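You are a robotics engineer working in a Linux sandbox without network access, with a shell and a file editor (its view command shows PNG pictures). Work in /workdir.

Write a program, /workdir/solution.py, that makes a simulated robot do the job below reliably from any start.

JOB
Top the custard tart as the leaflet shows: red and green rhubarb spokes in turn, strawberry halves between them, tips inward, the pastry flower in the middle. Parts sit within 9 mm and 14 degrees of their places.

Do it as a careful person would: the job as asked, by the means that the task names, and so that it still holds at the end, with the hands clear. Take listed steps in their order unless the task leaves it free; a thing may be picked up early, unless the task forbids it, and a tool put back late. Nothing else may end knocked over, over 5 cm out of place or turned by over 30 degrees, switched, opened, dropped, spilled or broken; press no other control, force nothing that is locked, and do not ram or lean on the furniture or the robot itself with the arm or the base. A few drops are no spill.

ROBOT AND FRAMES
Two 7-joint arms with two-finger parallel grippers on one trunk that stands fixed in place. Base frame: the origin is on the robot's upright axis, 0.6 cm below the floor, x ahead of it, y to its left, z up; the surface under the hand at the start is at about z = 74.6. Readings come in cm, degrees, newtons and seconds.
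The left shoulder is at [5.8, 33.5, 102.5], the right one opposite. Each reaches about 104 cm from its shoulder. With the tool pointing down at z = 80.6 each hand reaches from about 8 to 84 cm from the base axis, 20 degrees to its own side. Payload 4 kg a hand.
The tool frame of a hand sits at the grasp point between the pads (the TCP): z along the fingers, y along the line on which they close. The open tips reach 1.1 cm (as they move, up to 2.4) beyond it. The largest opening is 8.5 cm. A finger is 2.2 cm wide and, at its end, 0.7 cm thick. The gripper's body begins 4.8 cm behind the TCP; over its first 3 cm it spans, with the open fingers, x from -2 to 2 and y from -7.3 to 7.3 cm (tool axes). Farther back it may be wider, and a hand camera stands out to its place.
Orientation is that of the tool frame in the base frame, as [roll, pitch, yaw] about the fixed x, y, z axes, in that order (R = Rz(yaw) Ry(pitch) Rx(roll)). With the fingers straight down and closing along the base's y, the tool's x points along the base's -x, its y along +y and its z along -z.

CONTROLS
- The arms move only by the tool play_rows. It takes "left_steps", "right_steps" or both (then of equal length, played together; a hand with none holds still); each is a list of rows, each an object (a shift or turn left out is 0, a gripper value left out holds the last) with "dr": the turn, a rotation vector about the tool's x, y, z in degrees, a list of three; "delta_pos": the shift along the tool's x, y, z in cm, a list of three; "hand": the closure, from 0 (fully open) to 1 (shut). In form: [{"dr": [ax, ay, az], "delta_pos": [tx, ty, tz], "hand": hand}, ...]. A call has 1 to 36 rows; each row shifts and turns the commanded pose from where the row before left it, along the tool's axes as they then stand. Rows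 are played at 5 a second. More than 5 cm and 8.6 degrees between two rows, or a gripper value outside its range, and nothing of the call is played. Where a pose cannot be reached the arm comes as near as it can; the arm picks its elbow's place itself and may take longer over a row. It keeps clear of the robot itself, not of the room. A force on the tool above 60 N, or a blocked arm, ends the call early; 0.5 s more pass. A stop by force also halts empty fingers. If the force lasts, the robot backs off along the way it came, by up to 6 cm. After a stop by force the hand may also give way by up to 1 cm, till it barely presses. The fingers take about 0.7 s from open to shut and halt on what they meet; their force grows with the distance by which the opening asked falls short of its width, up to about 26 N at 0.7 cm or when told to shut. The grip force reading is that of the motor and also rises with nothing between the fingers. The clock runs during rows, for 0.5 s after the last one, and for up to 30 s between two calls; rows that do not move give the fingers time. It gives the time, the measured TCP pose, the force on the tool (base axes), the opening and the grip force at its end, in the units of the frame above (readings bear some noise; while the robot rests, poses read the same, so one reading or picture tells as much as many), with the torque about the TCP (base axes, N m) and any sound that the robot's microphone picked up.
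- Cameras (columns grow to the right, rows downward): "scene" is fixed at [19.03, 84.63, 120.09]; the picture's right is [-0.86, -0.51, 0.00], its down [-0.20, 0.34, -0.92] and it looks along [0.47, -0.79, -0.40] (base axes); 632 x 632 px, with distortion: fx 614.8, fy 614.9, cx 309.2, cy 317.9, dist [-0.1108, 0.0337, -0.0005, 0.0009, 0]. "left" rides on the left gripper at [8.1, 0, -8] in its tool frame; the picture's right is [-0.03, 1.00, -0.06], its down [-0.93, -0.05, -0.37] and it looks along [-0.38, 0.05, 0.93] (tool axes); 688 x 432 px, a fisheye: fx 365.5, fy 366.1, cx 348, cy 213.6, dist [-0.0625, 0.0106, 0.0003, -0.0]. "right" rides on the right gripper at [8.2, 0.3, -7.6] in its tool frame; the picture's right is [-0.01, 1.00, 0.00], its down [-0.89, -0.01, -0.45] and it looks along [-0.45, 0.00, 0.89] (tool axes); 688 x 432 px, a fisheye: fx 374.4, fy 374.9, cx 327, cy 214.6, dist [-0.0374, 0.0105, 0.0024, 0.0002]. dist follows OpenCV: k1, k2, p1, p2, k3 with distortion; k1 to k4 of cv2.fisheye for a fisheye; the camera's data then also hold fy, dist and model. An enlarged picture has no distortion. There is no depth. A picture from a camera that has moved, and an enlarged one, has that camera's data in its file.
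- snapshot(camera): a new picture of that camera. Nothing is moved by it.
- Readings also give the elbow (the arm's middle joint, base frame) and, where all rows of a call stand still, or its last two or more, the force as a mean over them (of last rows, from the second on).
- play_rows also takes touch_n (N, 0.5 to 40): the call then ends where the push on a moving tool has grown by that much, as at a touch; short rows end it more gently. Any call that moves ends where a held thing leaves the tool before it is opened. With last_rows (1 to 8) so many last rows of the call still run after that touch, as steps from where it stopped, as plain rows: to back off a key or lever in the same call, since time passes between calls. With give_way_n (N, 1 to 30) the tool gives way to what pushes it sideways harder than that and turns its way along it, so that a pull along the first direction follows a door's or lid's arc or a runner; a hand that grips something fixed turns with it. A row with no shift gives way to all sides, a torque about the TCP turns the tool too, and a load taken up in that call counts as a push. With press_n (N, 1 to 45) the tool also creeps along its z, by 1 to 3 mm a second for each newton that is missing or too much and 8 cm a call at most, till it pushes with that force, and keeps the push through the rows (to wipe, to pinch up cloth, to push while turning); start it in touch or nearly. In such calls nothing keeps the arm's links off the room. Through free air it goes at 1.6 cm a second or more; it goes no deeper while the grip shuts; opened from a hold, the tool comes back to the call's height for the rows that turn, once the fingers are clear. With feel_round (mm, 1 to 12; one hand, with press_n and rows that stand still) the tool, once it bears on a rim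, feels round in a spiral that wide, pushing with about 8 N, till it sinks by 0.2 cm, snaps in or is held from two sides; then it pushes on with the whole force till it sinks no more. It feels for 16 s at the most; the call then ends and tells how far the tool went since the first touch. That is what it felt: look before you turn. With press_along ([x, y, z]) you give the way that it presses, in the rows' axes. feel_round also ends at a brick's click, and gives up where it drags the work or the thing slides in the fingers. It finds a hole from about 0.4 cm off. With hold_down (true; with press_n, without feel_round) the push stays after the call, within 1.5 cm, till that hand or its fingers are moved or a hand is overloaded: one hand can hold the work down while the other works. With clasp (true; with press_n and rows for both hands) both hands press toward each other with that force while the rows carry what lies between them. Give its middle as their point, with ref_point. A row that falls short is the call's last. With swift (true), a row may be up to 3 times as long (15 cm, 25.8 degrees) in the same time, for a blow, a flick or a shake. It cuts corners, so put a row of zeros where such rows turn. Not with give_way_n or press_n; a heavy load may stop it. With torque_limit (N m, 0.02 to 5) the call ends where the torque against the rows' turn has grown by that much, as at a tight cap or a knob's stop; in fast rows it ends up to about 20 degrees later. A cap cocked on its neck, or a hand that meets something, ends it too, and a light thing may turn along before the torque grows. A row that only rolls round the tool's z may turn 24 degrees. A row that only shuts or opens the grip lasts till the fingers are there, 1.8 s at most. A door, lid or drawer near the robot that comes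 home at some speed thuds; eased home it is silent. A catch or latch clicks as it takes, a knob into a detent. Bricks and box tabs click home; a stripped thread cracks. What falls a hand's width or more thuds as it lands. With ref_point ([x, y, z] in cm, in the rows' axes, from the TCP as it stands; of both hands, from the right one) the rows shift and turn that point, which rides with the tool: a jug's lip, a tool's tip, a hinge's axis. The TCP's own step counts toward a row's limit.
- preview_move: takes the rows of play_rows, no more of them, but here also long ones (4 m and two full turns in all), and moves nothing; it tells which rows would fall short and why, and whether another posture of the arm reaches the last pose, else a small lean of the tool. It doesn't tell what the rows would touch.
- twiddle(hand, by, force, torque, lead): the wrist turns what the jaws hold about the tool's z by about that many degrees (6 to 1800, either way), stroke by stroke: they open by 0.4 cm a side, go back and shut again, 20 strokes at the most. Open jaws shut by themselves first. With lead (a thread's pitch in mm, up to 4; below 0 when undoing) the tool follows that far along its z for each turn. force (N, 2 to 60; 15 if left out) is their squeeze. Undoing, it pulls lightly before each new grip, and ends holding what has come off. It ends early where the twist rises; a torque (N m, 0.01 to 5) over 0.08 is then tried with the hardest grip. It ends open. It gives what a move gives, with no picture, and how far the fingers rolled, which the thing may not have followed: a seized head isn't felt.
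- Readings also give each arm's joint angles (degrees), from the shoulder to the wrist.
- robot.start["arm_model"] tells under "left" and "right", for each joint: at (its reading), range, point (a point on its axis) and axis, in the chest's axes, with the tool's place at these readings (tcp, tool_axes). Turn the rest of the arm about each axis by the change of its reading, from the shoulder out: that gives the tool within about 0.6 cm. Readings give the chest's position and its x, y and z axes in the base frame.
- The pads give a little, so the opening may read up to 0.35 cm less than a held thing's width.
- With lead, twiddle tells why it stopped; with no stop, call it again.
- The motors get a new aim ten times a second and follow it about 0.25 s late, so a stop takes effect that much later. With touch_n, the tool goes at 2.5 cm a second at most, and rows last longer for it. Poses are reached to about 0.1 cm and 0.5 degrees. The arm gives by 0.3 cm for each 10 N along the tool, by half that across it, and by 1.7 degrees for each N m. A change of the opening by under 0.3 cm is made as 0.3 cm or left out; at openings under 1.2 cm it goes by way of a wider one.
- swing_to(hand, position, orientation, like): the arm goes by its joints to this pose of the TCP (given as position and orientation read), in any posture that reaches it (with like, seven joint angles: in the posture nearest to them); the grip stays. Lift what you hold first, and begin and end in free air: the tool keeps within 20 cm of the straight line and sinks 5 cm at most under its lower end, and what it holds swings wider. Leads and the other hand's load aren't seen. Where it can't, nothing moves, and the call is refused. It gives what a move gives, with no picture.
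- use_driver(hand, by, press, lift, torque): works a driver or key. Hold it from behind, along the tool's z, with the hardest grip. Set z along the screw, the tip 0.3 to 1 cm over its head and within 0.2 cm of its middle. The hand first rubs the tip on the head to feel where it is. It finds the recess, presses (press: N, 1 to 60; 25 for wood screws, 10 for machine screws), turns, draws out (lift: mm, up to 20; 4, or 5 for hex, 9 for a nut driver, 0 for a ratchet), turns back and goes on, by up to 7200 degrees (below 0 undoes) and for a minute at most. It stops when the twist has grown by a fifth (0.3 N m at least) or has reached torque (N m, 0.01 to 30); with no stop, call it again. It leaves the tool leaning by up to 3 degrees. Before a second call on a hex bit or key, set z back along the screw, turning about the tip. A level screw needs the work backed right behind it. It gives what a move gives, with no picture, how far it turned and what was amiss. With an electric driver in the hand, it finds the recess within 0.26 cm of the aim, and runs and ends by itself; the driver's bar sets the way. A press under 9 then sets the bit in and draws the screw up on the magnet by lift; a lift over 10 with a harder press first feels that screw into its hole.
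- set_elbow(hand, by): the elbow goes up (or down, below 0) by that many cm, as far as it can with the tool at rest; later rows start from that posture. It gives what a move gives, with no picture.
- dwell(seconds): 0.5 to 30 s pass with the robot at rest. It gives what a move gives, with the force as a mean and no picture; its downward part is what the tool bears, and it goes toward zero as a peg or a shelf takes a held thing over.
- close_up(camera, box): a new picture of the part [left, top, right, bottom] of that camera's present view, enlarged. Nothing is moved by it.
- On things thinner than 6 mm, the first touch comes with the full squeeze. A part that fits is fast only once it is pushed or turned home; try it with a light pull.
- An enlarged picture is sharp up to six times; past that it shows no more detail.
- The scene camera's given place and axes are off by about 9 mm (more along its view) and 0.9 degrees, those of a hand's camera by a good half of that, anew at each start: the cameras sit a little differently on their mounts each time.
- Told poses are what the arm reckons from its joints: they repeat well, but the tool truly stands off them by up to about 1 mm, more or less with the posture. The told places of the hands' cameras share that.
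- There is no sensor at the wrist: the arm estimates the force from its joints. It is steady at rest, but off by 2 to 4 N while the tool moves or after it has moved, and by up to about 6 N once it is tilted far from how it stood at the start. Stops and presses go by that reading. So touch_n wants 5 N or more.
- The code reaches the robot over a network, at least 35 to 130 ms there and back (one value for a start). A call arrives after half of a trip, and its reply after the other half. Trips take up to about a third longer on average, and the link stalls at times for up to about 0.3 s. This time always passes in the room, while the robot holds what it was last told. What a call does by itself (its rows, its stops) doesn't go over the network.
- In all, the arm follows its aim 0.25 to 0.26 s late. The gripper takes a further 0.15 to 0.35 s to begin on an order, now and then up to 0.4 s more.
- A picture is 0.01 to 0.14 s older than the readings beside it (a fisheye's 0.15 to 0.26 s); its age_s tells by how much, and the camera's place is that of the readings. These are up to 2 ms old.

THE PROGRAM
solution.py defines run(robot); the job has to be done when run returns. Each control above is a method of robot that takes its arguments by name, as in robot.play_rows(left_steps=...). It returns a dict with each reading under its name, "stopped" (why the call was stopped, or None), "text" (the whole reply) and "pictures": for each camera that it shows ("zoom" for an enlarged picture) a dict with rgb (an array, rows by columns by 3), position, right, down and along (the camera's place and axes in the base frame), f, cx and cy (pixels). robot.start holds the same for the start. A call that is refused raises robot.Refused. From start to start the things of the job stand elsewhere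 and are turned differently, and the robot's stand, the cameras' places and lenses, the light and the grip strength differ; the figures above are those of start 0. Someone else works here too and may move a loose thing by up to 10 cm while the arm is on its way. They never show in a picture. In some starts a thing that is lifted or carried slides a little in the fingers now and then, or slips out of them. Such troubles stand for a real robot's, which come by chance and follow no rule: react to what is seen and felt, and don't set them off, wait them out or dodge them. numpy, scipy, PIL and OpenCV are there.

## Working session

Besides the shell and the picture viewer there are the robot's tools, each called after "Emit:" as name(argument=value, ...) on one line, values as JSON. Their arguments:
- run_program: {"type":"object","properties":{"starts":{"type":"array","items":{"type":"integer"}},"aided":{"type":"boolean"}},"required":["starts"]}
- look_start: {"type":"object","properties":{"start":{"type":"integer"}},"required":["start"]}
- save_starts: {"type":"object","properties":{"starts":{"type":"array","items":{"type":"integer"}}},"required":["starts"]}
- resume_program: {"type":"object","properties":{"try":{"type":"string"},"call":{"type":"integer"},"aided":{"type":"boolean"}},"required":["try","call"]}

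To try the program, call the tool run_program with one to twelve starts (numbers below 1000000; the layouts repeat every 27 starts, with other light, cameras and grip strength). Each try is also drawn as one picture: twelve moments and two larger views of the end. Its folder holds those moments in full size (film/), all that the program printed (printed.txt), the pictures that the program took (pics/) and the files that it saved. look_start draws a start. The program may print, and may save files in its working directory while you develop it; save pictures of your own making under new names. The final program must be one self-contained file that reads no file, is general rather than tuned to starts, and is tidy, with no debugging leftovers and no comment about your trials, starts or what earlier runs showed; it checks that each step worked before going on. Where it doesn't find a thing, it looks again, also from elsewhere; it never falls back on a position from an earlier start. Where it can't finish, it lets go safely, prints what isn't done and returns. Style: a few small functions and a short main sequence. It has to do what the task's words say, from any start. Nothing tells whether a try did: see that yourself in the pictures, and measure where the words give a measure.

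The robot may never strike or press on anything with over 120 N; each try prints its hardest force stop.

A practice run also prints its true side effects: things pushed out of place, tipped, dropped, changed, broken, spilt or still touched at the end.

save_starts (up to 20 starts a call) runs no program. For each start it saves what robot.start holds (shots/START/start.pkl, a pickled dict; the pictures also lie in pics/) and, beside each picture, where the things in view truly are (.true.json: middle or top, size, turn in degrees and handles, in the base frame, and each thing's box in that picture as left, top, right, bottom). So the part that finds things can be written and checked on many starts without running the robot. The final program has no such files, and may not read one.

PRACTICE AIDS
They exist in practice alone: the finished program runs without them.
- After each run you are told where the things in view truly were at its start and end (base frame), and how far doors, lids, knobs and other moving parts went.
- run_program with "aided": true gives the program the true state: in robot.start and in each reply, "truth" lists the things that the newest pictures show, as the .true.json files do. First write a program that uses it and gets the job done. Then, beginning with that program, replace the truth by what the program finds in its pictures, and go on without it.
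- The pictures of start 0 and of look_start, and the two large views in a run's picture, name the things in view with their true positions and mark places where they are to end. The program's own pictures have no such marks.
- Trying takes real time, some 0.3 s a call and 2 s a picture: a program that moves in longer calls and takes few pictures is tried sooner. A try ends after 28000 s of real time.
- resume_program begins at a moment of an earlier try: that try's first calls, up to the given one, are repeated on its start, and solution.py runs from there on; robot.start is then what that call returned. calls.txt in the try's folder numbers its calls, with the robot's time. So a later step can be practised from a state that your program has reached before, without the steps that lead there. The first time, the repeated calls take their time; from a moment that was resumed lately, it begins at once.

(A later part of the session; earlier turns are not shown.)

```bash
cd /workdir; cat dev/p2.py
```

```text
# ---------------------------------------------------------------- the arms

UPPER_ARM, FOREARM, HAND_LENGTH = 42.08, 31.44, 30.95
JOINT_LOW, JOINT_HIGH = np.array([[-90, -30, -1, 18, -75, 15, -168], [90, 120, 1, 140, 75, 112, 168]])
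TOUCH_FORCE, FEEL_FORCE, HOLD_FORCE = 6, 0.35, 1.3           # newtons: on the tool; between the fingers


class Trouble(Exception):
    """The job cannot go on."""


def tool_pose(position, yaw, lean=0, roll=0):
    """Fingers down, the camera looking toward yaw; a lean points the fingers that way too."""
    return pose(position, yaw, -lean, roll) @ pose(pitch=180)


def shifted(tool, shift):
    return pose(shift) @ tool


class Arm:
    def __init__(self, robot, name):
        self.robot, self.name, self.side = robot, name, 1 if name == "left" else -1
        self.shoulder = np.add(robot.start["chest position"], [6, 33 * self.side, 0])
        self.mount, self.partner = np.eye(4), None
        self.berth, self.parked = np.array([40, 3 + 30 * self.side, 98]), False
        self.note(robot.start)

    def note(self, reply):
        """Keep the readings of a reply; true if its call ran to the end."""
        position, angles, self.joints, self.gap, self.grip_force = (
            reply[f"{self.name}_{key}"] for key in ("position", "orientation", "joint angles", "finger_gap", "finger_force"))
        self.tool = pose(position, *angles[::-1])
        return reply.get("stopped") is None

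    def heading(self, points):
        return np.degrees(np.arctan2(points[..., 1] - self.shoulder[1], points[..., 0] - self.shoulder[0]))

    def joints_for(self, tool):
        """The joint angles for a tool pose, with the elbow up."""
        wrist = moved(tool, [0, 0, -HAND_LENGTH])
        stretch, heading = np.linalg.norm(wrist - self.shoulder, axis=-1), self.heading(wrist)
        elbow = np.arccos(np.clip((stretch ** 2 - UPPER_ARM ** 2 - FOREARM ** 2) / (2 * UPPER_ARM * FOREARM), -1, 1))
        slope = (np.arccos((wrist[..., 2] - self.shoulder[2]) / stretch)
                 - np.arctan2(FOREARM * np.sin(elbow), UPPER_ARM + FOREARM * np.cos(elbow)))
        hand = np.linalg.inv(pose(yaw=heading, pitch=np.degrees(slope + elbow))) @ tool @ pose(yaw=180)
        twist, bend, spin = Rotation.from_matrix(hand[..., :3, :3]).as_euler("ZYZ", degrees=True).T
        return np.stack([-self.side * heading, np.degrees(slope), 0 * slope, np.degrees(elbow),
                         self.side * twist, bend, self.side * spin], -1)

    def tool_at(self, joints):
        heading, slope, _, elbow, twist, bend, spin = joints.T
        return (pose(self.shoulder, -self.side * heading, slope) @ pose([0, 0, UPPER_ARM], 0, elbow)
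                @ pose([0, 0, FOREARM], self.side * twist, bend) @ pose([0, 0, HAND_LENGTH], self.side * spin + 180))

    def reaches(self, tool):
        joints = self.joints_for(tool)
        return ((joints > JOINT_LOW) & (joints < JOINT_HIGH)).all(-1)

    def drawn_in(self, tool, distance):
        return shifted(tool, moved(pose(yaw=self.heading(tool[:3, 3])), [-distance, 0, 0]))

    def is_at(self, tool):
        return np.allclose(self.tool[:3, 3], tool[:3, 3], atol=1) and np.allclose(self.tool[:3, :3], tool[:3, :3], atol=0.06)

    def swing(self, tool, splits=2):
        """Go to a pose by the joints; where the robot finds no way, in halves, and at last straight."""
        joints, angles = self.joints_for(tool), Rotation.from_matrix(tool[:3, :3]).as_euler("xyz", degrees=True)
        try:
            self.note(self.robot.swing_to(hand=self.name, position=tool[:3, 3].tolist(),
                                          orientation=angles.tolist(), like=joints.tolist()))
        except self.robot.Refused:
            if not splits:
                self.glide(tool, 3)
            elif self.swing(self.tool_at((self.joints_for(self.tool) + joints) / 2), splits - 1):
                self.swing(tool, splits - 1)
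        return self.is_at(tool)

    def play(self, rows, **options):
        return self.note(self.robot.play_rows(**{f"{self.name}_steps": rows}, **options))

    def glide(self, tool, step=1.0, **options):
        """Move straight to a pose nearby, by at most step cm a row."""
        way = np.linalg.inv(self.tool) @ tool
        turn = Rotation.from_matrix(way[:3, :3]).as_rotvec(degrees=True)
        count = int(np.clip(math.ceil(max(np.linalg.norm(way[:3, 3]) / step, np.linalg.norm(turn) / 6)), 1, 35))
        rows = [{"dr": (turn / count).tolist(),
                 "delta_pos": Rotation.from_rotvec(-turn * i / count, degrees=True).apply(way[:3, 3] / count).tolist()}
                for i in range(count)]
        return self.play(rows + [{"delta_pos": [0, 0, 0]}], **options)

    def lower(self, tool, step=0.15):
        """Go down gently. Give None on arrival, or the height at which the hand twice met something."""
        touches = []
        while len(touches) < 4:
            if self.glide(tool, step, touch_n=TOUCH_FORCE):
                return None
            touches.append(self.tool[2, 3])
            if any(abs(touches[-1] - earlier) < 0.2 for earlier in touches[:-1]):
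                break
            self.glide(shifted(self.tool, [0, 0, 0.6]))
        self.glide(shifted(self.tool, [0, 0, 0.1]))
        return touches[-1]

    def open_to(self, gap):
        self.play([{"hand": float(np.clip(1 - gap / FULL_GAP, 0, 1))}])

    def squeeze(self, width):
        """Feel for a part's sides, then close from there by the least step; false if the fingers meet nothing."""
        for gap in np.arange(width + 0.1, width - 0.75, -0.05):
            self.open_to(gap + 0.45)                    # the jaws make no small moves, so each step takes a run-up
            self.open_to(gap)
            if self.grip_force > FEEL_FORCE:
                self.open_to(gap - 0.33)
                if self.grip_force > HOLD_FORCE:
                    return True
        return False

    def holds(self):
        return self.grip_force > 0.4

    def look(self):
        self.note(self.robot.dwell(seconds=0.5))
        return View(self.robot.snapshot(camera=self.name)["pictures"][self.name], self.tool, self.gap, self.mount)

    def rise_to(self, height):
        if self.tool[2, 3] < height - 3:
            self.swing(shifted(self.drawn_in(self.tool, 5), [0, 0, height - self.tool[2, 3]]))

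    def park(self, spin=0):
        """Go out of the other arm's way."""
        if not self.parked:
            self.rise_to(self.berth[2] - 7)
            self.parked = self.swing(tool_pose(self.berth, self.heading(self.berth) + 180 - self.side * spin))

    def take_turn(self):
        self.partner.park()
        self.parked = False


# ---------------------------------------------------------------- room for the hand

CARRY_HEIGHT, VIEW_HEIGHT, SIDE_LIMIT = 8.3, 21, 56          # of the TCP over the table; of the hand beside the tart
HAND_BALLS = np.array([(8.5, 0, -9, 3), (5, 0, -12, 3), (7, 0, -19, 3.5), (-5, 0, -11.5, 2.2), (0, 4.8, -5.2, 2.6),
                       (0, -4.8, -5.2, 2.6), (0, 0, -5, 2.6), (0, 0, -11, 4.5), (0, 0, -19, 5.5), (0, 0, -29, 6)])


def hover(scene, tool):
    """The pose at carrying height above a tool pose."""
    raised = tool.copy()
    raised[..., 2, 3] = scene.table + CARRY_HEIGHT
    return raised


def obstacles(scene, except_for=()):
    """Points on the boards, the rim, the leaflet and the parts."""
    rim = np.vstack([ring(radius, RIM_TOP - CUSTARD_TOP, 240) for radius in (RIM_INNER - 0.05, 10.85, RIM_OUTER + 0.1)])
    sheet = grid((0, -LEAFLET_WIDTH / 2 - 1), (LEAFLET_HEIGHT + 1, LEAFLET_WIDTH / 2 + 1.5), 0, 0.7).reshape(-1, 3)
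    sheet = sheet[:, [0, 1, 0]] * [LEAFLET_BACK / LEAFLET_HEIGHT, 1, 1]
    tops = [moved(board, grid(-BOARD_SIZE / 2, BOARD_SIZE / 2 + 0.1, 0, 1 / 3).reshape(-1, 3)) for board in scene.boards]
    return np.vstack([*tops, moved(scene.tart, rim), moved(scene.leaflet, sheet),
                      *(part.body[::2] for part in scene.parts if part not in except_for)])


def hand_room(scene, arm, tools, points):
    """For each tool pose, how far the gripper's body, camera and wrist stay from everything."""
    middles = moved(tools, HAND_BALLS[:, :3])
    room = np.min([cKDTree(points).query(middles, distance_upper_bound=9)[0], middles[..., 2] - scene.table,
                   SIDE_LIMIT - abs(middles[..., 1] - scene.tart[1, 3]), apart(middles, arm.partner.berth) - 19], 0)
    return (room - HAND_BALLS[:, 3]).min(-1)


def finger_room(tools, points, width, opening):
    """For each tool pose, how far the fingers stay from the points while they open beyond a width."""
    points = points[apart(points, tools[:, :3, 3].mean(0)) < width / 2 + 4]
    local = moved(np.linalg.inv(tools), points)
    x, y, z = abs(local[..., 0]), abs(local[..., 1]) - width / 2, local[..., 2] - tip_reach(width)
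    room = np.full(len(tools), 1.0)
    for half, thickness, back in ((1.1, 0.7, 0), (1.4, 1.9, 1.8)):
        beyond = np.stack([x - half, np.maximum(y - opening / 2 - thickness, -y), z + back])
        distance = np.linalg.norm(np.maximum(beyond, 0), axis=0) + np.minimum(beyond.max(0), 0)
        room = np.minimum(room, distance.min(-1, initial=1))
    return room


def travel(arm, scene, goal):
    """Swing to a pose, drawing the hand in and up on the way as far as it takes to clear everything."""
    arm.take_turn()
    points, routes = obstacles(scene), []
    for distance, rise in ((0, 0), (0, 2.5), (6, 2.5), (12, 5), (12, 12)):
        ends = [shifted(arm.drawn_in(tool, distance), [0, 0, np.clip(scene.table + CARRY_HEIGHT + rise - tool[2, 3], 0, rise)])
                for tool in (arm.tool, goal)]
        path = arm.tool_at(np.linspace(*map(arm.joints_for, ends), 20)[1:-1])
        room = min(hand_room(scene, arm, path, points).min(), path[:, 2, 3].min() - scene.table - CARRY_HEIGHT + 2.5, 1.5)
        routes.append((room, ends + [goal] if rise else [goal]))
    return all(arm.swing(tool) for tool in max(routes, key=lambda route: route[0])[1])


# ---------------------------------------------------------------- choosing the next move

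Grip = namedtuple("Grip", "axis along width cost")      # the closing direction and the pads' place in a part's frame
Move = namedtuple("Move", "cost arm part width pick drop result")


def make_grips(turns, alongs, width, cost):
    return [Grip(pose(yaw=turn)[:3, 0], along, width, cost + abs(along - alongs[0])) for turn in turns for along in alongs]


STICK_GRIPS = make_grips((90, 270), (0, 1.2, -1.2), 1.8, 0) + make_grips((0, 180), (0,), 5.8, 1.5)
GRIPS = {FLOWER: make_grips(np.arange(22.5, 360, 45), (0,), 4.6, 0), RED: STICK_GRIPS, GREEN: STICK_GRIPS,
         BERRY: make_grips((90, 270), (-0.5, -0.8, -1.1), 2.8, 0) + make_grips((0, 180), (0,), 3.2, 4)}
LEAN, ROLL, RISE = np.array(list(itertools.product(range(-56, 36, 7), (0, -6, 6), (0, 0.35, 0.85)))).T
STANCE_COST = (LEAN / 20) ** 2 + abs(ROLL) / 4 + 6 * RISE
PICK_OPENING, REGRIP_COST, IMPOSSIBLE = 0.8, 4, 1000.0


def fingertip_depth(tools, width):
    """The height of the lowest corner of the fingertips."""
    corners = [(x, y * (width / 2 + 0.9), tip_reach(width)) for x in (-1.1, 1.1) for y in (-1, 1)]
    return moved(tools, corners)[..., 2].min(-1)


def grasps(part, grip):
    """The tool poses, one for each stance, that take a part by a grip."""
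    axis, point = part.pose[:3, :3] @ grip.axis, moved(part.pose, [grip.along, 0, 0.5])
    tools = tool_pose((0, 0, 0), math.degrees(math.atan2(axis[1], axis[0])) - 90, LEAN, ROLL)
    pads = moved(tools, [0, 0, tip_reach(grip.width)]) + tools[:, :3, 0] * np.clip(LEAN / 40, -1.1, 1.1)[:, None]
    floor = part.body[abs((part.body - point) @ np.cross(axis, [0, 0, 1])) < 1.1, 2].min()
    tools[:, 2, 3] = floor + 0.15 + RISE - fingertip_depth(tools, grip.width)
    tools[:, :2, 3] = (point - pads)[:, :2]
    return tools


def pose_costs(scene, arms, tools, points, width, opening):
    """For each arm and tool pose, how awkward it is to go down there."""
    tight = 0.5 - finger_room(tools, points[points[:, 2] > fingertip_depth(tools, width).min() + 0.1], width, opening)
    cost = 20 * np.maximum(tight, 0) ** 2 + IMPOSSIBLE * (tight > 0.65)
    for failed in scene.failures:
        cost += 2 * (apart(tools[:, :3, 3], failed[:3, 3]) < 3) * (tools[:, :3, 1] @ failed[:3, 1] > 0.9)
    near = np.array([2 - hand_room(scene, arm, tools, points) for arm in arms])
    reached = np.array([arm.reaches(tools) & arm.reaches(hover(scene, tools)) for arm in arms])
    return cost + np.maximum(near, 0) ** 2 + IMPOSSIBLE * ((near > 1.8) | ~reached)


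def options(scene, arms, part, points, opening):
    """The tool poses for a part, by grip and stance, and their costs by grip, arm and stance."""
    tools = [grasps(part, grip) for grip in GRIPS[part.kind]]
    return np.array(tools), np.array([pose_costs(scene, arms, poses, points, grip.width, opening)
                                      for poses, grip in zip(tools, GRIPS[part.kind])])


def pick_options(scene, arms, part):
    tools, costs = options(scene, arms, part, obstacles(scene, [part]), PICK_OPENING)
    for cost, grip in zip(costs, GRIPS[part.kind]):
        slope = abs(part.pose[2, :3] @ grip.axis)
        cost += grip.cost + STANCE_COST + (8 * slope ** 2 if slope < 0.7 else IMPOSSIBLE)
    return tools, costs


def drop_options(scene, arms, place, points):
    """As options, for each of the ways round in which a part fills the place."""
    turned = [Part(place.kind, place.pose @ pose(yaw=turn)) for turn in range(0, 360, place.shape.symmetry)]
    return [(result, *options(scene, arms, result, points, 0)) for result in turned]


def direct_move(arms, part, picks, drops):
    """The best way from where a part lies straight to a place."""
    costs = np.array([picks[1] + costs for _, _, costs in drops]) + IMPOSSIBLE * (abs(LEAN) > 30)
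    way, grip, arm, stance = np.unravel_index(costs.argmin(), costs.shape)
    result, tools, _ = drops[way]
    return Move(costs.min() + IMPOSSIBLE * (tilt_of(part.pose) > 5), arms[arm], part, GRIPS[part.kind][grip].width,
                picks[0][grip, stance], tools[grip, stance], result)


def free_spot(scene):
    """A bare spot on the table in front of the tart, which both arms reach."""
    spots = np.array([scene.tart[:3, 3] + [x, y, -CUSTARD_TOP] for x in (-20, -26) for y in (0, 8, -8)])
    return spots[np.minimum(cKDTree(obstacles(scene)).query(spots)[0], 7).argmax()]


def regrip_move(scene, arms, part, picks):
    """The best way to lay a part on a free spot, as nearly upright as the wrist can turn it."""
    up = part.pose[:3, :3] @ ([0.17, 0, 0.98] if tilt_of(part.pose) > 140 else [0, 0, 1])      # over the blunt end
    upright = up @ picks[0][..., :3, :3] @ tool_pose((0, 0, 0), 0, LEAN, ROLL)[:, 2, :3].T
    tilts = np.degrees(np.arccos(np.clip(upright, -1, 1)))
    costs = picks[1] + 0.4 * np.maximum(tilts.min(-1) - max(20, tilt_of(part.pose) - 90), 0)[:, None]
    grip, arm, stance = np.unravel_index(costs.argmin(), costs.shape)
    width, pick = GRIPS[part.kind][grip].width, picks[0][grip, stance]
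    held = np.linalg.inv(pick) @ part.pose
    tools = np.vstack([tool_pose((0, 0, 0), yaw, LEAN, ROLL) for yaw in range(0, 360, 30)])
    lowest = np.minimum(moved(tools @ held, part.shape.body)[..., 2].min(-1), fingertip_depth(tools, width) - 0.15)
    tools[:, :3, 3] = free_spot(scene) - np.column_stack([(tools @ held)[:, :2, 3], lowest])
    drop_costs = (pose_costs(scene, [arms[arm]], tools, obstacles(scene, [part]), width, PICK_OPENING)[0]
                  + np.tile(tilts[grip, stance], 12) + abs((tools @ held)[:, 0, 0]))
    drop = tools[drop_costs.argmin()]
    result = Part(part.kind, pose([*(drop @ held)[:2, 3], scene.table], yaw_of(drop @ held)))
    return Move(costs.min() + REGRIP_COST + IMPOSSIBLE * (drop_costs.min() > IMPOSSIBLE), arms[arm], part, width,
                pick, drop, result)


def best_move(scene, arms, parts, goals):
    """Share the parts out among the places, and give the easiest of those moves."""
    points = obstacles(scene, parts)
    all_drops = [drop_options(scene, arms, place, points) for place in goals]
    moves = []
    for part in parts:
        picks = pick_options(scene, arms, part)
        regrip = regrip_move(scene, arms, part, picks)
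        moves.append([min(direct_move(arms, part, picks, drops),
                          regrip._replace(cost=regrip.cost + min((costs + STANCE_COST).min() for _, _, costs in drops)),
                          key=lambda move: move.cost) for drops in all_drops] or [regrip])
    pairs = linear_sum_assignment([[min(move.cost, IMPOSSIBLE) for move in row] for row in moves])
    return min((moves[i][j] for i, j in zip(*pairs)), key=lambda move: move.cost)


def next_move(scene, arms):
    """First clear what lies amiss on the tart, then follow the leaflet; failing that, move what is in the way."""
    kind = scene.open_places()[0].kind
    goals = [place for place in scene.open_places() if place.kind == kind]
    loose = scene.loose_parts()
    wanted = [part for part in loose if part.kind == kind]
    choices = [([part], goals if part in wanted else []) for part in loose if scene.on_tart(part.middle)]
    choices += [(wanted, goals)] if wanted else []
    choices += [([part], []) for part in loose if any(0 < apart(part.middle, other.middle) < 6 for other in wanted)]
    moves = (best_move(scene, arms, *choice) for choice in choices)
    return next((move for move in moves if move.cost < 40), None)


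# ---------------------------------------------------------------- looking round

NOMINAL_TABLE, FIRST_LOOKS = 74.6, [(64, 3), (62, 18), (62, -12)]
SEARCH_SPOTS = [(0, 0), (0, 26), (0, -26), (-20, 0), (-16, 32), (-16, -32), (14, 34), (14, -34)]     # from the tart


def look_round(arm, spot, table, twist=0):
    """Pictures of a spot from four sides."""
    arm.take_turn()
    arm.rise_to(table + VIEW_HEIGHT - 3)
    views = []
    for spin in sorted(np.array([-135, -45, 45, 135]) + twist, reverse=arm.joints[6] > 0):
        yaw = arm.heading(spot) + 180 - arm.side * spin
        tool = tool_pose(moved(pose([*spot[:2], table], yaw), [-4, 0, VIEW_HEIGHT]), yaw)
        if not arm.swing(arm.drawn_in(tool, max(apart(tool[:3, 3], arm.shoulder) - 67, 0))):
            raise Trouble(f"the {arm.name} arm met something on its way")
        views.append(arm.look())
    return views


def inspect(scene, arms, spot):
    """Bring what is known around a spot up to date, looking from other sides each time."""
    arm = min(arms, key=lambda arm: apart(spot, arm.shoulder) + 5 * arm.parked)
    arm.open_to(FULL_GAP)
    scene.inspections += 1
    views = look_round(arm, spot, scene.table, wrap(17 * scene.inspections, 44))
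    if apart(spot, scene.tart[:3, 3]) < 8:
        scene.locate_tart(views)
    scene.locate_parts(views, spot[:2])
    scene.align_pattern()


def search(scene, arms, near):
    """Look near a spot, and then farther and farther off until no part is missing."""
    middle = scene.tart[:2, 3]
    spots = [middle + np.clip(near[:2] - middle, (-22, -34), (14, 34))]
    for spot in spots + sorted(middle + SEARCH_SPOTS, key=lambda spot: apart(spot, near)):
        inspect(scene, arms, spot)
        if not scene.lacks_parts():
            break


def feel_table(arm, spot):
    """The table's height, by touch."""
    arm.open_to(2.8)
    tool = tool_pose([*spot, NOMINAL_TABLE + tip_reach(2.8)], arm.heading(spot) + 180)
    arm.swing(shifted(tool, [0, 0, 7]))
    arm.glide(shifted(tool, [0, 0, 2.5]))
    for depth in (0.5, 3.5):
        if (touch := arm.lower(shifted(tool, [0, 0, -depth]), step=0.1)) is not None:
            arm.glide(shifted(arm.tool, [0, 0, 6]), 2)
            return touch - tip_reach(2.8)
    raise Trouble("the table top was not felt")


def survey(arms, ahead):
    """Feel the table, calibrate the hand cameras and find the things; None if the tart does not show."""
    first = look_round(arms[0], np.array(ahead), NOMINAL_TABLE)
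    middle = rough_tart(first, NOMINAL_TABLE + CUSTARD_TOP)[:2]
    scene = Scene(feel_table(arms[0], middle - [24, 0]))
    tart_views, side_views, sides = {}, {}, {arm: middle + [0, 26 * arm.side] for arm in arms}
    for arm in arms:
        arm.berth = np.array([32, middle[1] + 32 * arm.side, scene.table + 24])
        arm.open_to(FULL_GAP)
        tart_views[arm] = first if arm is arms[0] else look_round(arm, middle, scene.table)
        side_views[arm] = look_round(arm, sides[arm], scene.table)
        arm.mount = rough_mount(tart_views[arm] + side_views[arm], scene.table + 1.15)
        for view in tart_views[arm] + side_views[arm]:
            view.set_mount(arm.mount)
    over_tart, beside = sum(tart_views.values(), []), sum(side_views.values(), [])
    for _ in range(2):                                  # the second time with the refined mounts
        if not scene.locate_tart(over_tart):
            return None
        scene.locate_fixtures(over_tart + beside)
        scene.parts = []
        for arm in arms:
            scene.locate_parts(side_views[arm], sides[arm], 26)
            own = [part for part in scene.parts if apart(part.middle, sides[arm]) < 26]
            arm.mount = refine_mount(arm.mount, tart_views[arm] + side_views[arm], own)
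            scene.locate_parts(side_views[arm], sides[arm], 26)
    scene.align_pattern()
    return scene


def find_things(arms):
    for arm in arms:
        arm.park(spin=np.clip(arm.joints[6], -150, 150))
    for ahead in FIRST_LOOKS:
        if scene := survey(arms, ahead):
            if scene.lacks_parts():
                search(scene, arms, scene.tart[:3, 3])
            return scene
    raise Trouble("the tart was not found")


# ---------------------------------------------------------------- moving a part

MOST_MOVES = 45


def let_go(arm, scene):
    """Open just enough to free what is held, and rise clear of it."""
    arm.open_to(arm.gap + 0.55)
    arm.glide(shifted(arm.tool, [0, 0, 1.5]), 0.4)
    arm.glide(hover(scene, arm.tool), 1.5)


def set_down(arm, scene, tool):
    arm.glide(shifted(tool, [0, 0, 1.8]))
    arm.lower(shifted(tool, [0, 0, 0.1]))
    let_go(arm, scene)


def tart_stayed(arm, scene):
    """Whether the tart still stands where it stood. If one picture leaves doubt, look round and come back."""
    def shows(views):
        middle, _, clarity = fit_rim([view.without(scene.parts) for view in views], scene.tart[:3, 3])
        return clarity > CLEAR_RIM and apart(middle, scene.tart[:3, 3]) < 0.45

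    back = arm.tool
    return shows([arm.look()]) or shows(look_round(arm, scene.tart[:3, 3], scene.table)) and travel(arm, scene, back)


def pick_up(scene, move):
    """Look at the part once more, then grip it lightly and lift it."""
    arm, part, expected = move.arm, move.part, move.part.pose
    if not travel(arm, scene, hover(scene, move.pick)):
        return False
    arm.open_to(move.width + PICK_OPENING)
    found_again = sum(apart(failed[:3, 3], move.pick[:3, 3]) < 2 for failed in scene.failures) > 1
    if not (scene.confirm(part, [arm.look()]) or found_again):
        return False
    tool = part.pose @ np.linalg.inv(expected) @ move.pick
    arm.glide(shifted(tool, [0, 0, 2]))
    arm.lower(tool)
    scene.parts = [other for other in scene.parts if other is not part]
    if arm.tool[2, 3] < tool[2, 3] + 0.6 and arm.squeeze(move.width):
        arm.glide(hover(scene, arm.tool))
        if arm.holds():
            return True
    let_go(arm, scene)
    return False


def put_down(scene, arms, move):
    """Carry the part to its place, set it down gently and look how it lies; or else take it back."""
    arm, result = move.arm, move.result
    ready = travel(arm, scene, hover(scene, move.drop)) and (not scene.on_tart(result.middle) or tart_stayed(arm, scene))
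    if not arm.holds():
        return False
    if ready:
        set_down(arm, scene, move.drop)
        scene.parts.append(result)
        return scene.confirm(result, [arm.look()])
    if not travel(arm, scene, hover(scene, move.pick)):
        raise Trouble(f"the {arm.name} arm met something on its way")
    set_down(arm, scene, move.pick)
    inspect(scene, arms, scene.tart[:3, 3])
    return False


def top_tart(scene, arms):
    """Move part after part, until a look from all sides shows every place filled."""
    fruitless = 0
    for _ in range(MOST_MOVES):
        if not scene.open_places():
            inspect(scene, arms, scene.tart[:3, 3])
            if not scene.open_places():
                return
        move = next_move(scene, arms)
        fruitless = 0 if move else fruitless + 1
        if fruitless > 2:
            raise Trouble(f"no {scene.open_places()[0].kind} was found that could be laid")
        if not move:
            search(scene, arms, scene.tart[:3, 3])
        elif not (pick_up(scene, move) and put_down(scene, arms, move)):
            scene.failures.append(move.pick)
            search(scene, arms, move.arm.tool[:3, 3])
    raise Trouble("too many moves went wrong")


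def give_up(scene, arms, reason):
    """Lay down what is held, and say what is left to do."""
    for arm in arms:
        if scene and arm.holds():
            arm.lower(shifted(arm.tool, [0, 0, scene.table + 0.2 - fingertip_depth(arm.tool, arm.gap)]))
            let_go(arm, scene)
    missing = Counter(place.kind for place in (scene.open_places() if scene else places(np.eye(4))))
    print(f"Not done, because {reason}. Not in place:", ", ".join(f"{count} x {kind}" for kind, count in missing.items()))


def run(robot):
    arms = left, right = Arm(robot, "left"), Arm(robot, "right")
    left.partner, right.partner = right, left
    scene = None
    try:
        scene = find_things(arms)
        top_tart(scene, arms)
        print("The tart is topped.")
    except (Trouble, robot.Refused) as reason:
        give_up(scene, arms, reason)
    for arm in arms:
        arm.park()
```

```bash
cd /workdir; cat dev/p3.py; cat dev/x0.py; cat dev/x1.py; cat dev/rs.py; cat dev/x2.py; cat dev/lv.py; cat dev/ed.py
```

```text
# ---- development logging only
import pickle, time, contextlib, traceback, json
np.set_printoptions(precision=2, suppress=True, linewidth=200)
_S = dict(n=0, t=0, truth=None, views=[])
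def _log(*a): print(f"[{_S['t']:.0f}s #{_S['n']}]", *a, file=_S['f'], flush=True)
def _d(T): return f"{T[:3,3]} y{yaw_of(T):.0f} t{min(tilt_of(T),180-tilt_of(T)) if T[2,2]<-.3 else tilt_of(T):.0f}"
class _Robot:
    def __init__(s, r): s._r = r; s.start = r.start; s.Refused = r.Refused
    def __getattr__(s, k):
        def call(**kw):
            _S['n'] += 1
            try: r = getattr(s._r, k)(**kw)
            except s.Refused as e: _log('REFUSED', k, str(kw)[:300], e); raise
            _S['t'] = r.get('time_s', _S['t'])
            if k == 'snapshot': _S['truth'] = r.get('truth')
            else:
                x = [l for l in r['text'].split('\n') if l and not l.startswith(('time_s', 'left_', 'right_', 'chest')) and 'joints allow' not in l]
                if r.get('stopped') or x: _log('NOTE', k, str(r.get('stopped') or x).split('; the comm')[0])
            return r
        return call
def _true(p):
    T = _S['truth']
    if isinstance(T, dict): T = T.get('things') or sum((v if isinstance(v, list) else v.get('things', []) for v in T.values()), [])
    if not T: return ''
    t = min(T, key=lambda t: np.linalg.norm(p.middle - t['centre']) + 9 * (t['name'][:3] != p.kind[:3]))
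    return f"vs-true {p.middle - t['centre']} y{wrap(yaw_of(p.pose) - t['yaw'], p.shape.symmetry):.0f} T{t['tilt']}" if t['name'][:3] == p.kind[:3] else ''
def _wrap(owner, name, after):
    f = owner[name] if isinstance(owner, dict) else getattr(owner, name)
    def g(*a, **k):
        t = time.process_time(); r = f(*a, **k); after(r, time.process_time() - t, *a, **k); return r
    owner.__setitem__(name, g) if isinstance(owner, dict) else setattr(owner, name, g)
def _look(v, dt, arm):
    v.n = _S['n']
    pickle.dump(dict(pic={k: x for k, x in v.picture.items() if k != 'rgb'}, tool=v.tool, gap=arm.gap, mount=arm.mount, hand=arm.name, truth=_S['truth'],
                     scene=_S.get('scene') and dict(table=_S['scene'].table, tart=_S['scene'].tart, leaflet=_S['scene'].leaflet, parts=[(p.kind, p.pose) for p in _S['scene'].parts]),
                     move=_S.get('move')), open(f"v{_S['n']:04d}.pkl", 'wb'))
_wrap(Arm, 'look', _look)
_S['g'] = []
_wrap(Arm, 'open_to', lambda r, dt, a, g: _S['g'].append(f'{g:.2f}>{a.gap:.2f}/{a.grip_force:.1f}'))
_wrap(Arm, 'squeeze', lambda r, dt, a, w: _log(' squeeze', r, w, 'gap', a.gap, 'F', a.grip_force, *[x for x in _S['g'][1:] if float(x.split('/')[1]) > .25]))
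_wrap(Arm, 'lower', lambda r, dt, a, tool, **k: _S['g'].clear() or _log(' lower', r, 'err', a.tool[:3, 3] - tool[:3, 3], 'gap', a.gap, 'F', a.grip_force))
_confirm = Scene.confirm
def _c(s, p, V):
    m, y = p.middle, yaw_of(p.pose); r = _confirm(s, p, V)
    W = [v.without([q for q in s.parts if q is not p]) for v in V]; q = p if r else fit(p, W, LEVEL)
    if len(V) == 1 or not r or apart(m, q.middle) > .25:
        _log(' confirm' if r else ' LOST', len(V), p.kind[:3], 'shift', (q.middle - m)[:2], f"y{wrap(yaw_of(q.pose) - y):.0f} mis {misfit(q, W):.3f}", _true(q))
    return r
Scene.confirm = _c
_lp = Scene.locate_parts
def _l(s, V, *a):
    old = list(s.parts); t = time.process_time(); _lp(s, V, *a)
    _log('locate', a, len(s.parts), '%.1fs' % (time.process_time() - t))
    if _S.get('scene'):
        for p in s.parts:
            if p not in old: _log('  NEW', p.kind[:3], _d(p.pose), '%.0f %.3f' % (tilt_of(p.pose), misfit(p, V)), _true(p))
Scene.locate_parts = _l
_G = globals()
def _sv(s, dt, *a):
    if s is None: return _log('NO TART')
    arms = a[0]
    _S['scene'] = s; _log('table', s.table, 'tart', _d(s.tart), 'leaflet', _d(s.leaflet), 'boards', len(s.boards), [a.mount[:3, 3] for a in arms], '%.0fs' % dt)
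    for p in s.parts: _log('  part', p.kind[:3], _d(p.pose))
    pickle.dump(dict(boards=s.boards, mounts={a.name: a.mount for a in arms}, table=s.table), open('survey.pkl', 'wb'))
_wrap(_G, 'survey', _sv)
def _nm(m, dt, s, arms):
    if m is None: return _log('NO MOVE')
    _S['move'] = dict(kind=m.part.kind, part=m.part.pose, pick=m.pick, drop=m.drop, result=m.result.pose.copy(), width=m.width)
    _log('MOVE' if s.on_tart(m.result.middle) else 'RELAY', m.arm.name, m.part.kind[:3], f'c{m.cost:.1f} w{m.width}', 'part', _d(m.part.pose), 'pick', _d(m.pick), 'drop', _d(m.drop), '%.1fs' % dt)
_wrap(_G, 'next_move', _nm)
_wrap(_G, 'fit_rim', lambda r, dt, V, m: _log(' rim', len(V), r[0][:2], (r[0] - m)[:2], 'q%.2f' % r[2]))
_wrap(_G, 'pick_up', lambda r, dt, *a: r or _log('PICK FAILED'))
_wrap(_G, 'put_down', lambda r, dt, *a: r or _log('PUT FAILED'))
_run = run
def run(robot):
    _S['f'] = open('log.txt', 'w'); t = time.time()
    try: _run(_Robot(robot))
    except Exception: _log(traceback.format_exc())
    s = _S.get('scene')
    if s:
        E = [min((apart(p.middle, q.middle), abs(wrap(yaw_of(p.pose) - yaw_of(q.pose), p.shape.symmetry))) for p in s.parts) for q in places(s.tart)]
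        _log('END open', len(s.open_places()), 'max', np.max(E, 0), 'fail', len(s.failures), 'real %.0f' % (time.time() - t))
    r = robot.snapshot(camera='scene')
    if r.get('truth'): json.dump(r['truth'], open('end.json', 'w'))
def to(arm,g): return arm.play([{'hand':1-g/8.5}])
def rd(arm,n):
    F=[arm.grip_force]
    for _ in range(n-1): arm.note(arm.robot.dwell(seconds=.5));F.append(arm.grip_force)
    return F
def hx(F,k=1): return ''.join('%x'%min(round(f*k),15) for f in F)
def goto(scene,arms,part,lean,dz,along=-.5,turns=(90,270),w=2.8):
    arm=arms[1];e=part.pose;C=[]
    for g in make_grips(turns,(along,),w,0):
        t=grasps(part,g)[(LEAN==lean)&(ROLL==0)&(RISE==0)];C.append((pose_costs(scene,[arm],t,obstacles(scene,[part]),w,.8)[0,0],t[0]))
    c,tool=min(C,key=lambda c:c[0])
    if c>100: return None
    travel(arm,scene,hover(scene,tool));arm.open_to(w+.8)
    if not scene.confirm(part,[arm.look()]): return None
    tool=shifted(part.pose@np.linalg.inv(e)@tool,[0,0,dz]);arm.glide(shifted(tool,[0,0,2]));arm.lower(tool);return tool
def trials(scene,arms,conds):
    B=sorted([p for p in scene.parts if p.kind==BERRY and tilt_of(p.pose)<5],key=lambda p:p.middle[0])
    for part in B:
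        for c in conds:
            tool=goto(scene,arms,part,**c)
            if tool is not None:
                conds.remove(c);conds.append(c);yield c,tool;to(arms[1],c.get('w',2.8)+.8);arms[1].glide(hover(scene,arms[1].tool));break
            if part not in scene.parts: break
def top_tart(scene,arms):
    arm=arms[1];rng=np.random.default_rng(0);k=0;H=lambda g:1-g/8.5
    for c,tool in trials(scene,arms,[dict(lean=7,dz=0),dict(lean=0,dz=0)][:1]):
        o=[];mode='abecabec'[k];k+=1;up=lambda z:shifted(tool,[0,0,z])
        for rep in range(8):
            arm.glide(up(.2*(mode=='c'))@pose([0,rng.uniform(-.1,.1),0]));s=''
            if mode in 'ec':
                for gap in 2.8-.1*np.arange(7):
                    to(arm,gap+.4);to(arm,gap)
                    if arm.grip_force>.35: break
                s='%d:'%round(gap*10)
            t=_S['t']
            if mode=='a': to(arm,2.8);to(arm,3.2);t=_S['t'];to(arm,2.3)
            if mode=='b': to(arm,3.2);t=_S['t'];arm.play([{'hand':H(g)} for g in np.linspace(3.15,2.3,18)])
            if mode=='c': arm.glide(shifted(arm.tool,[0,0,-.25]),.1);s+=hx(rd(arm,3),3)+':';t=_S['t'];to(arm,gap-.31)
            if mode=='e': arm.play([{'hand':H(gap-.31),'dr':[0,0,.3],'delta_pos':[.02,0,0]}]*8)
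            t=_S['t']-t;g1=arm.gap;F=rd(arm,3);bad=max(F)>13 or min(F)<1
            o.append(s+'%.2f/%s(%.1f)'%(g1,hx(F),t));to(arm,3.6)
            if bad: break
        print(mode,*o)
# usage: rs.py run_dir call extra.py : solution.py that restores the scene as logged in the first view after that call
import sys;sys.path.insert(0,'dev')
from lv import *
import base64
d,call=sys.argv[1],int(sys.argv[2])
n=[k for k in numbers(d) if k>call][0];sc=P(f'{d}/v{n:04d}.pkl')['scene'];sv=P(d+'/survey.pkl')
blob=base64.b64encode(pickle.dumps((sc,sv)))
open('solution.py','w').write(open('dev/sol.py').read()+open('dev/p3.py').read()+f'''
def find_things(arms):
    import base64
    sc,sv=pickle.loads(base64.b64decode({blob}))
    s=Scene(sc['table'],sc['tart'],sc['leaflet'],sv['boards'],[Part(k,q) for k,q in sc['parts']]);_S['scene']=s
    for a in arms: a.mount=sv['mounts'][a.name];a.berth=np.array([32,s.tart[1,3]+32*a.side,s.table+24])
    return s
'''+(open(sys.argv[3]).read() if len(sys.argv)>3 else ''))
def top_tart(scene,arms):
    rng=np.random.default_rng(int(scene.tart[0,3]*1000));mid=scene.tart[:3,3];out=[]
    def drop(arm,spot,kind):
        for _ in range(200):
            t=hover(scene,tool_pose(spot,rng.uniform(0,360),rng.choice([-56,-45,30]),rng.uniform(-20,20)))
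            t[:2,3]-=t[:2,2]*2
            if arm.reaches(t) and hand_room(scene,arm,t[None],obstacles(scene)).min()>2: break
        else: t=hover(scene,tool_pose(spot,arm.heading(spot)+180))
        travel(arm,scene,t);arm.open_to(arm.gap+2);arm.open_to(FULL_GAP)
        a=arms[len(out)%2] if abs(spot[1])<12 else arms[int(spot[1]<0)];a.open_to(FULL_GAP)
        V=look_round(a,spot,scene.table,rng.uniform(-20,20));out.append((kind,spot,[v.n for v in V]));pickle.dump(out,open('drops.pkl','wb'))
    spots=[mid+[*(rng.uniform(5,9)*np.array([np.cos(a),np.sin(a)])),0] for a in (0,1.6,3.1,4.7)]+[mid+[-19,-8,0],mid+[-19,6,0],mid+[-6,20,0],mid+[-6,-20,0]]
    for _ in range(24):
        move=next_move(scene,arms)
        if not move or not spots: break
        if move.part.kind!=BERRY:
            if not (pick_up(scene,move) and put_down(scene,arms,move)): scene.failures.append(move.pick);inspect(scene,arms,move.arm.tool[:2,3])
        elif pick_up(scene,move): drop(move.arm,spots.pop(0),BERRY)
    for p,s in zip([p for p in scene.parts if p.kind==RED][:2]+[p for p in scene.parts if p.kind==GREEN][:1]+[p for p in scene.parts if p.kind==FLOWER],([2,28,0],[-20,18,0],[2,-26,0],[-20,-20,0])):
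        m=regrip_move(scene,arms,p,pick_options(scene,arms,p))
        if m.cost<100 and pick_up(scene,m): drop(m.arm,mid+np.array(s)*[1,1 if s[1]*m.arm.side>0 else -1.2,1],p.kind)
    arm=arms[0];arm.open_to(FULL_GAP)
    for k,p in enumerate([p for p in scene.parts if p.kind in(RED,GREEN) and scene.on_tart(p.middle) and p.middle[0]<mid[0]-2][:2]):
        u=(p.middle-mid)*[1,1,0];u/=np.linalg.norm(u);end=p.middle-2.9*u
        t=tool_pose(end+[0,0,7]-u*3,math.degrees(math.atan2(u[1],u[0])),20)
        if arm.reaches(t) and hand_room(scene,arm,t[None],obstacles(scene)).min()>1 and travel(arm,scene,t):
            x,y=arm.look().project(end);cv2.imwrite(f'end{k}.png',arm.robot.close_up(camera='left',box=[int(x-50),int(y-50),int(x+50),int(y+50)])['pictures']['zoom']['rgb'][...,::-1])
import sys;sys.path.insert(0,'dev')
import glob,time,json,os,pickle
from mont import mont,P,bgr
from sol import *
np.set_printoptions(precision=2,suppress=True,linewidth=200)
def numbers(d): return sorted(int(f[-8:-4]) for f in glob.glob(d+'/v*.pkl'))
def load(d,n):
    r=P(f'{d}/v{n:04d}.pkl');pic=dict(r['pic'])
    if 'rgb' not in pic:
        fs=sorted((f for f in glob.glob(d+'/pics/*t.png') if not os.path.basename(f).startswith('000')),key=lambda f:int(os.path.basename(f).split('_')[0]))
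        pic['rgb']=cv2.imread(fs[numbers(d).index(n)])[...,::-1].copy()
    m=P(d+'/survey.pkl')['mounts'][r['hand']] if os.path.exists(d+'/survey.pkl') else r['mount']
    v=View(pic,r['tool'],r['gap'],m);v.r=r;v.n=n;return v
def things(T):
    if isinstance(T, dict): T = T.get('things') or sum((v if isinstance(v, list) else v.get('things', []) for v in T.values()), [])
    return T
def draw(v,parts,s=1,at=None,size=5,out=260):
    im=cv2.resize(bgr(v.picture),None,fx=s,fy=s,interpolation=cv2.INTER_CUBIC)
    for m,c in((v.edges['red'],(255,255,255)),(v.edges['green'],(255,0,255)),(v.free.astype(np.float32)-.5,(0,255,255))):
        cs,_=cv2.findContours((cv2.resize(m,None,fx=s,fy=s)<0).astype(np.uint8),cv2.RETR_LIST,cv2.CHAIN_APPROX_NONE);cv2.drawContours(im,cs,-1,c,1)
    for p,c in zip(parts,[(255,200,0),(0,0,0)]*20 if len(parts)==2 else [(255,200,0)]*40):
        for u in v.project(outline_errors(p,v)[0]): cv2.circle(im,tuple(int(x) for x in (u+.5)*s),1 if s>1 else 0,c,-1)
    if at is not None:
        u=(v.project(np.array(at,float))+.5)*s;w=size*v.picture['f']/np.linalg.norm(at-v.eye)*s;k=out/2/w
        im=cv2.warpAffine(im,np.array([[k,0,out/2-k*u[0]],[0,k,out/2-k*u[1]]]),(out,out))
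    return im
KIND={'red':RED,'gre':GREEN,'str':BERRY,'pas':FLOWER}
def true_parts(T):
    out=[]
    for t in things(T):
        k=KIND.get(t['name'][:3])
        if k:
            p=Part(k,pose(t['centre'],t['yaw'])@pose(-SHAPES[k].middle));p.tilt=t['tilt'];p.size=t['size'];out.append(p)
    return out
def groups(d,upto=1e9):
    import re
    N=numbers(d);G=[(N[4:8],1),(N[12:16],-1)]
    for l in open(d+'/log.txt'):
        m=re.match(r'\[\d+s #(\d+)\] locate \(array\(\[(.*?)\]',l)
        if m and N[15]<int(m[1])<upto: i=N.index(int(m[1]));G.append((N[i-3:i+1],np.array(eval(m[2]))))
    return G
class Ed:
    def __init__(s,f): s.f=f;s.s=open(f).read()
    def __call__(s,a,b):
        assert s.s.count(a)==1,(s.s.count(a),a)
        s.s=s.s.replace(a,b);open(s.f,'w').write(s.s)
    def between(s,a,b,new):
        assert s.s.count(a)==1,(s.s.count(a),a)
        i=s.s.index(a);j=s.s.index(b,i) if b else len(s.s)
        s.s=s.s[:i]+new+s.s[j:];open(s.f,'w').write(s.s)
```

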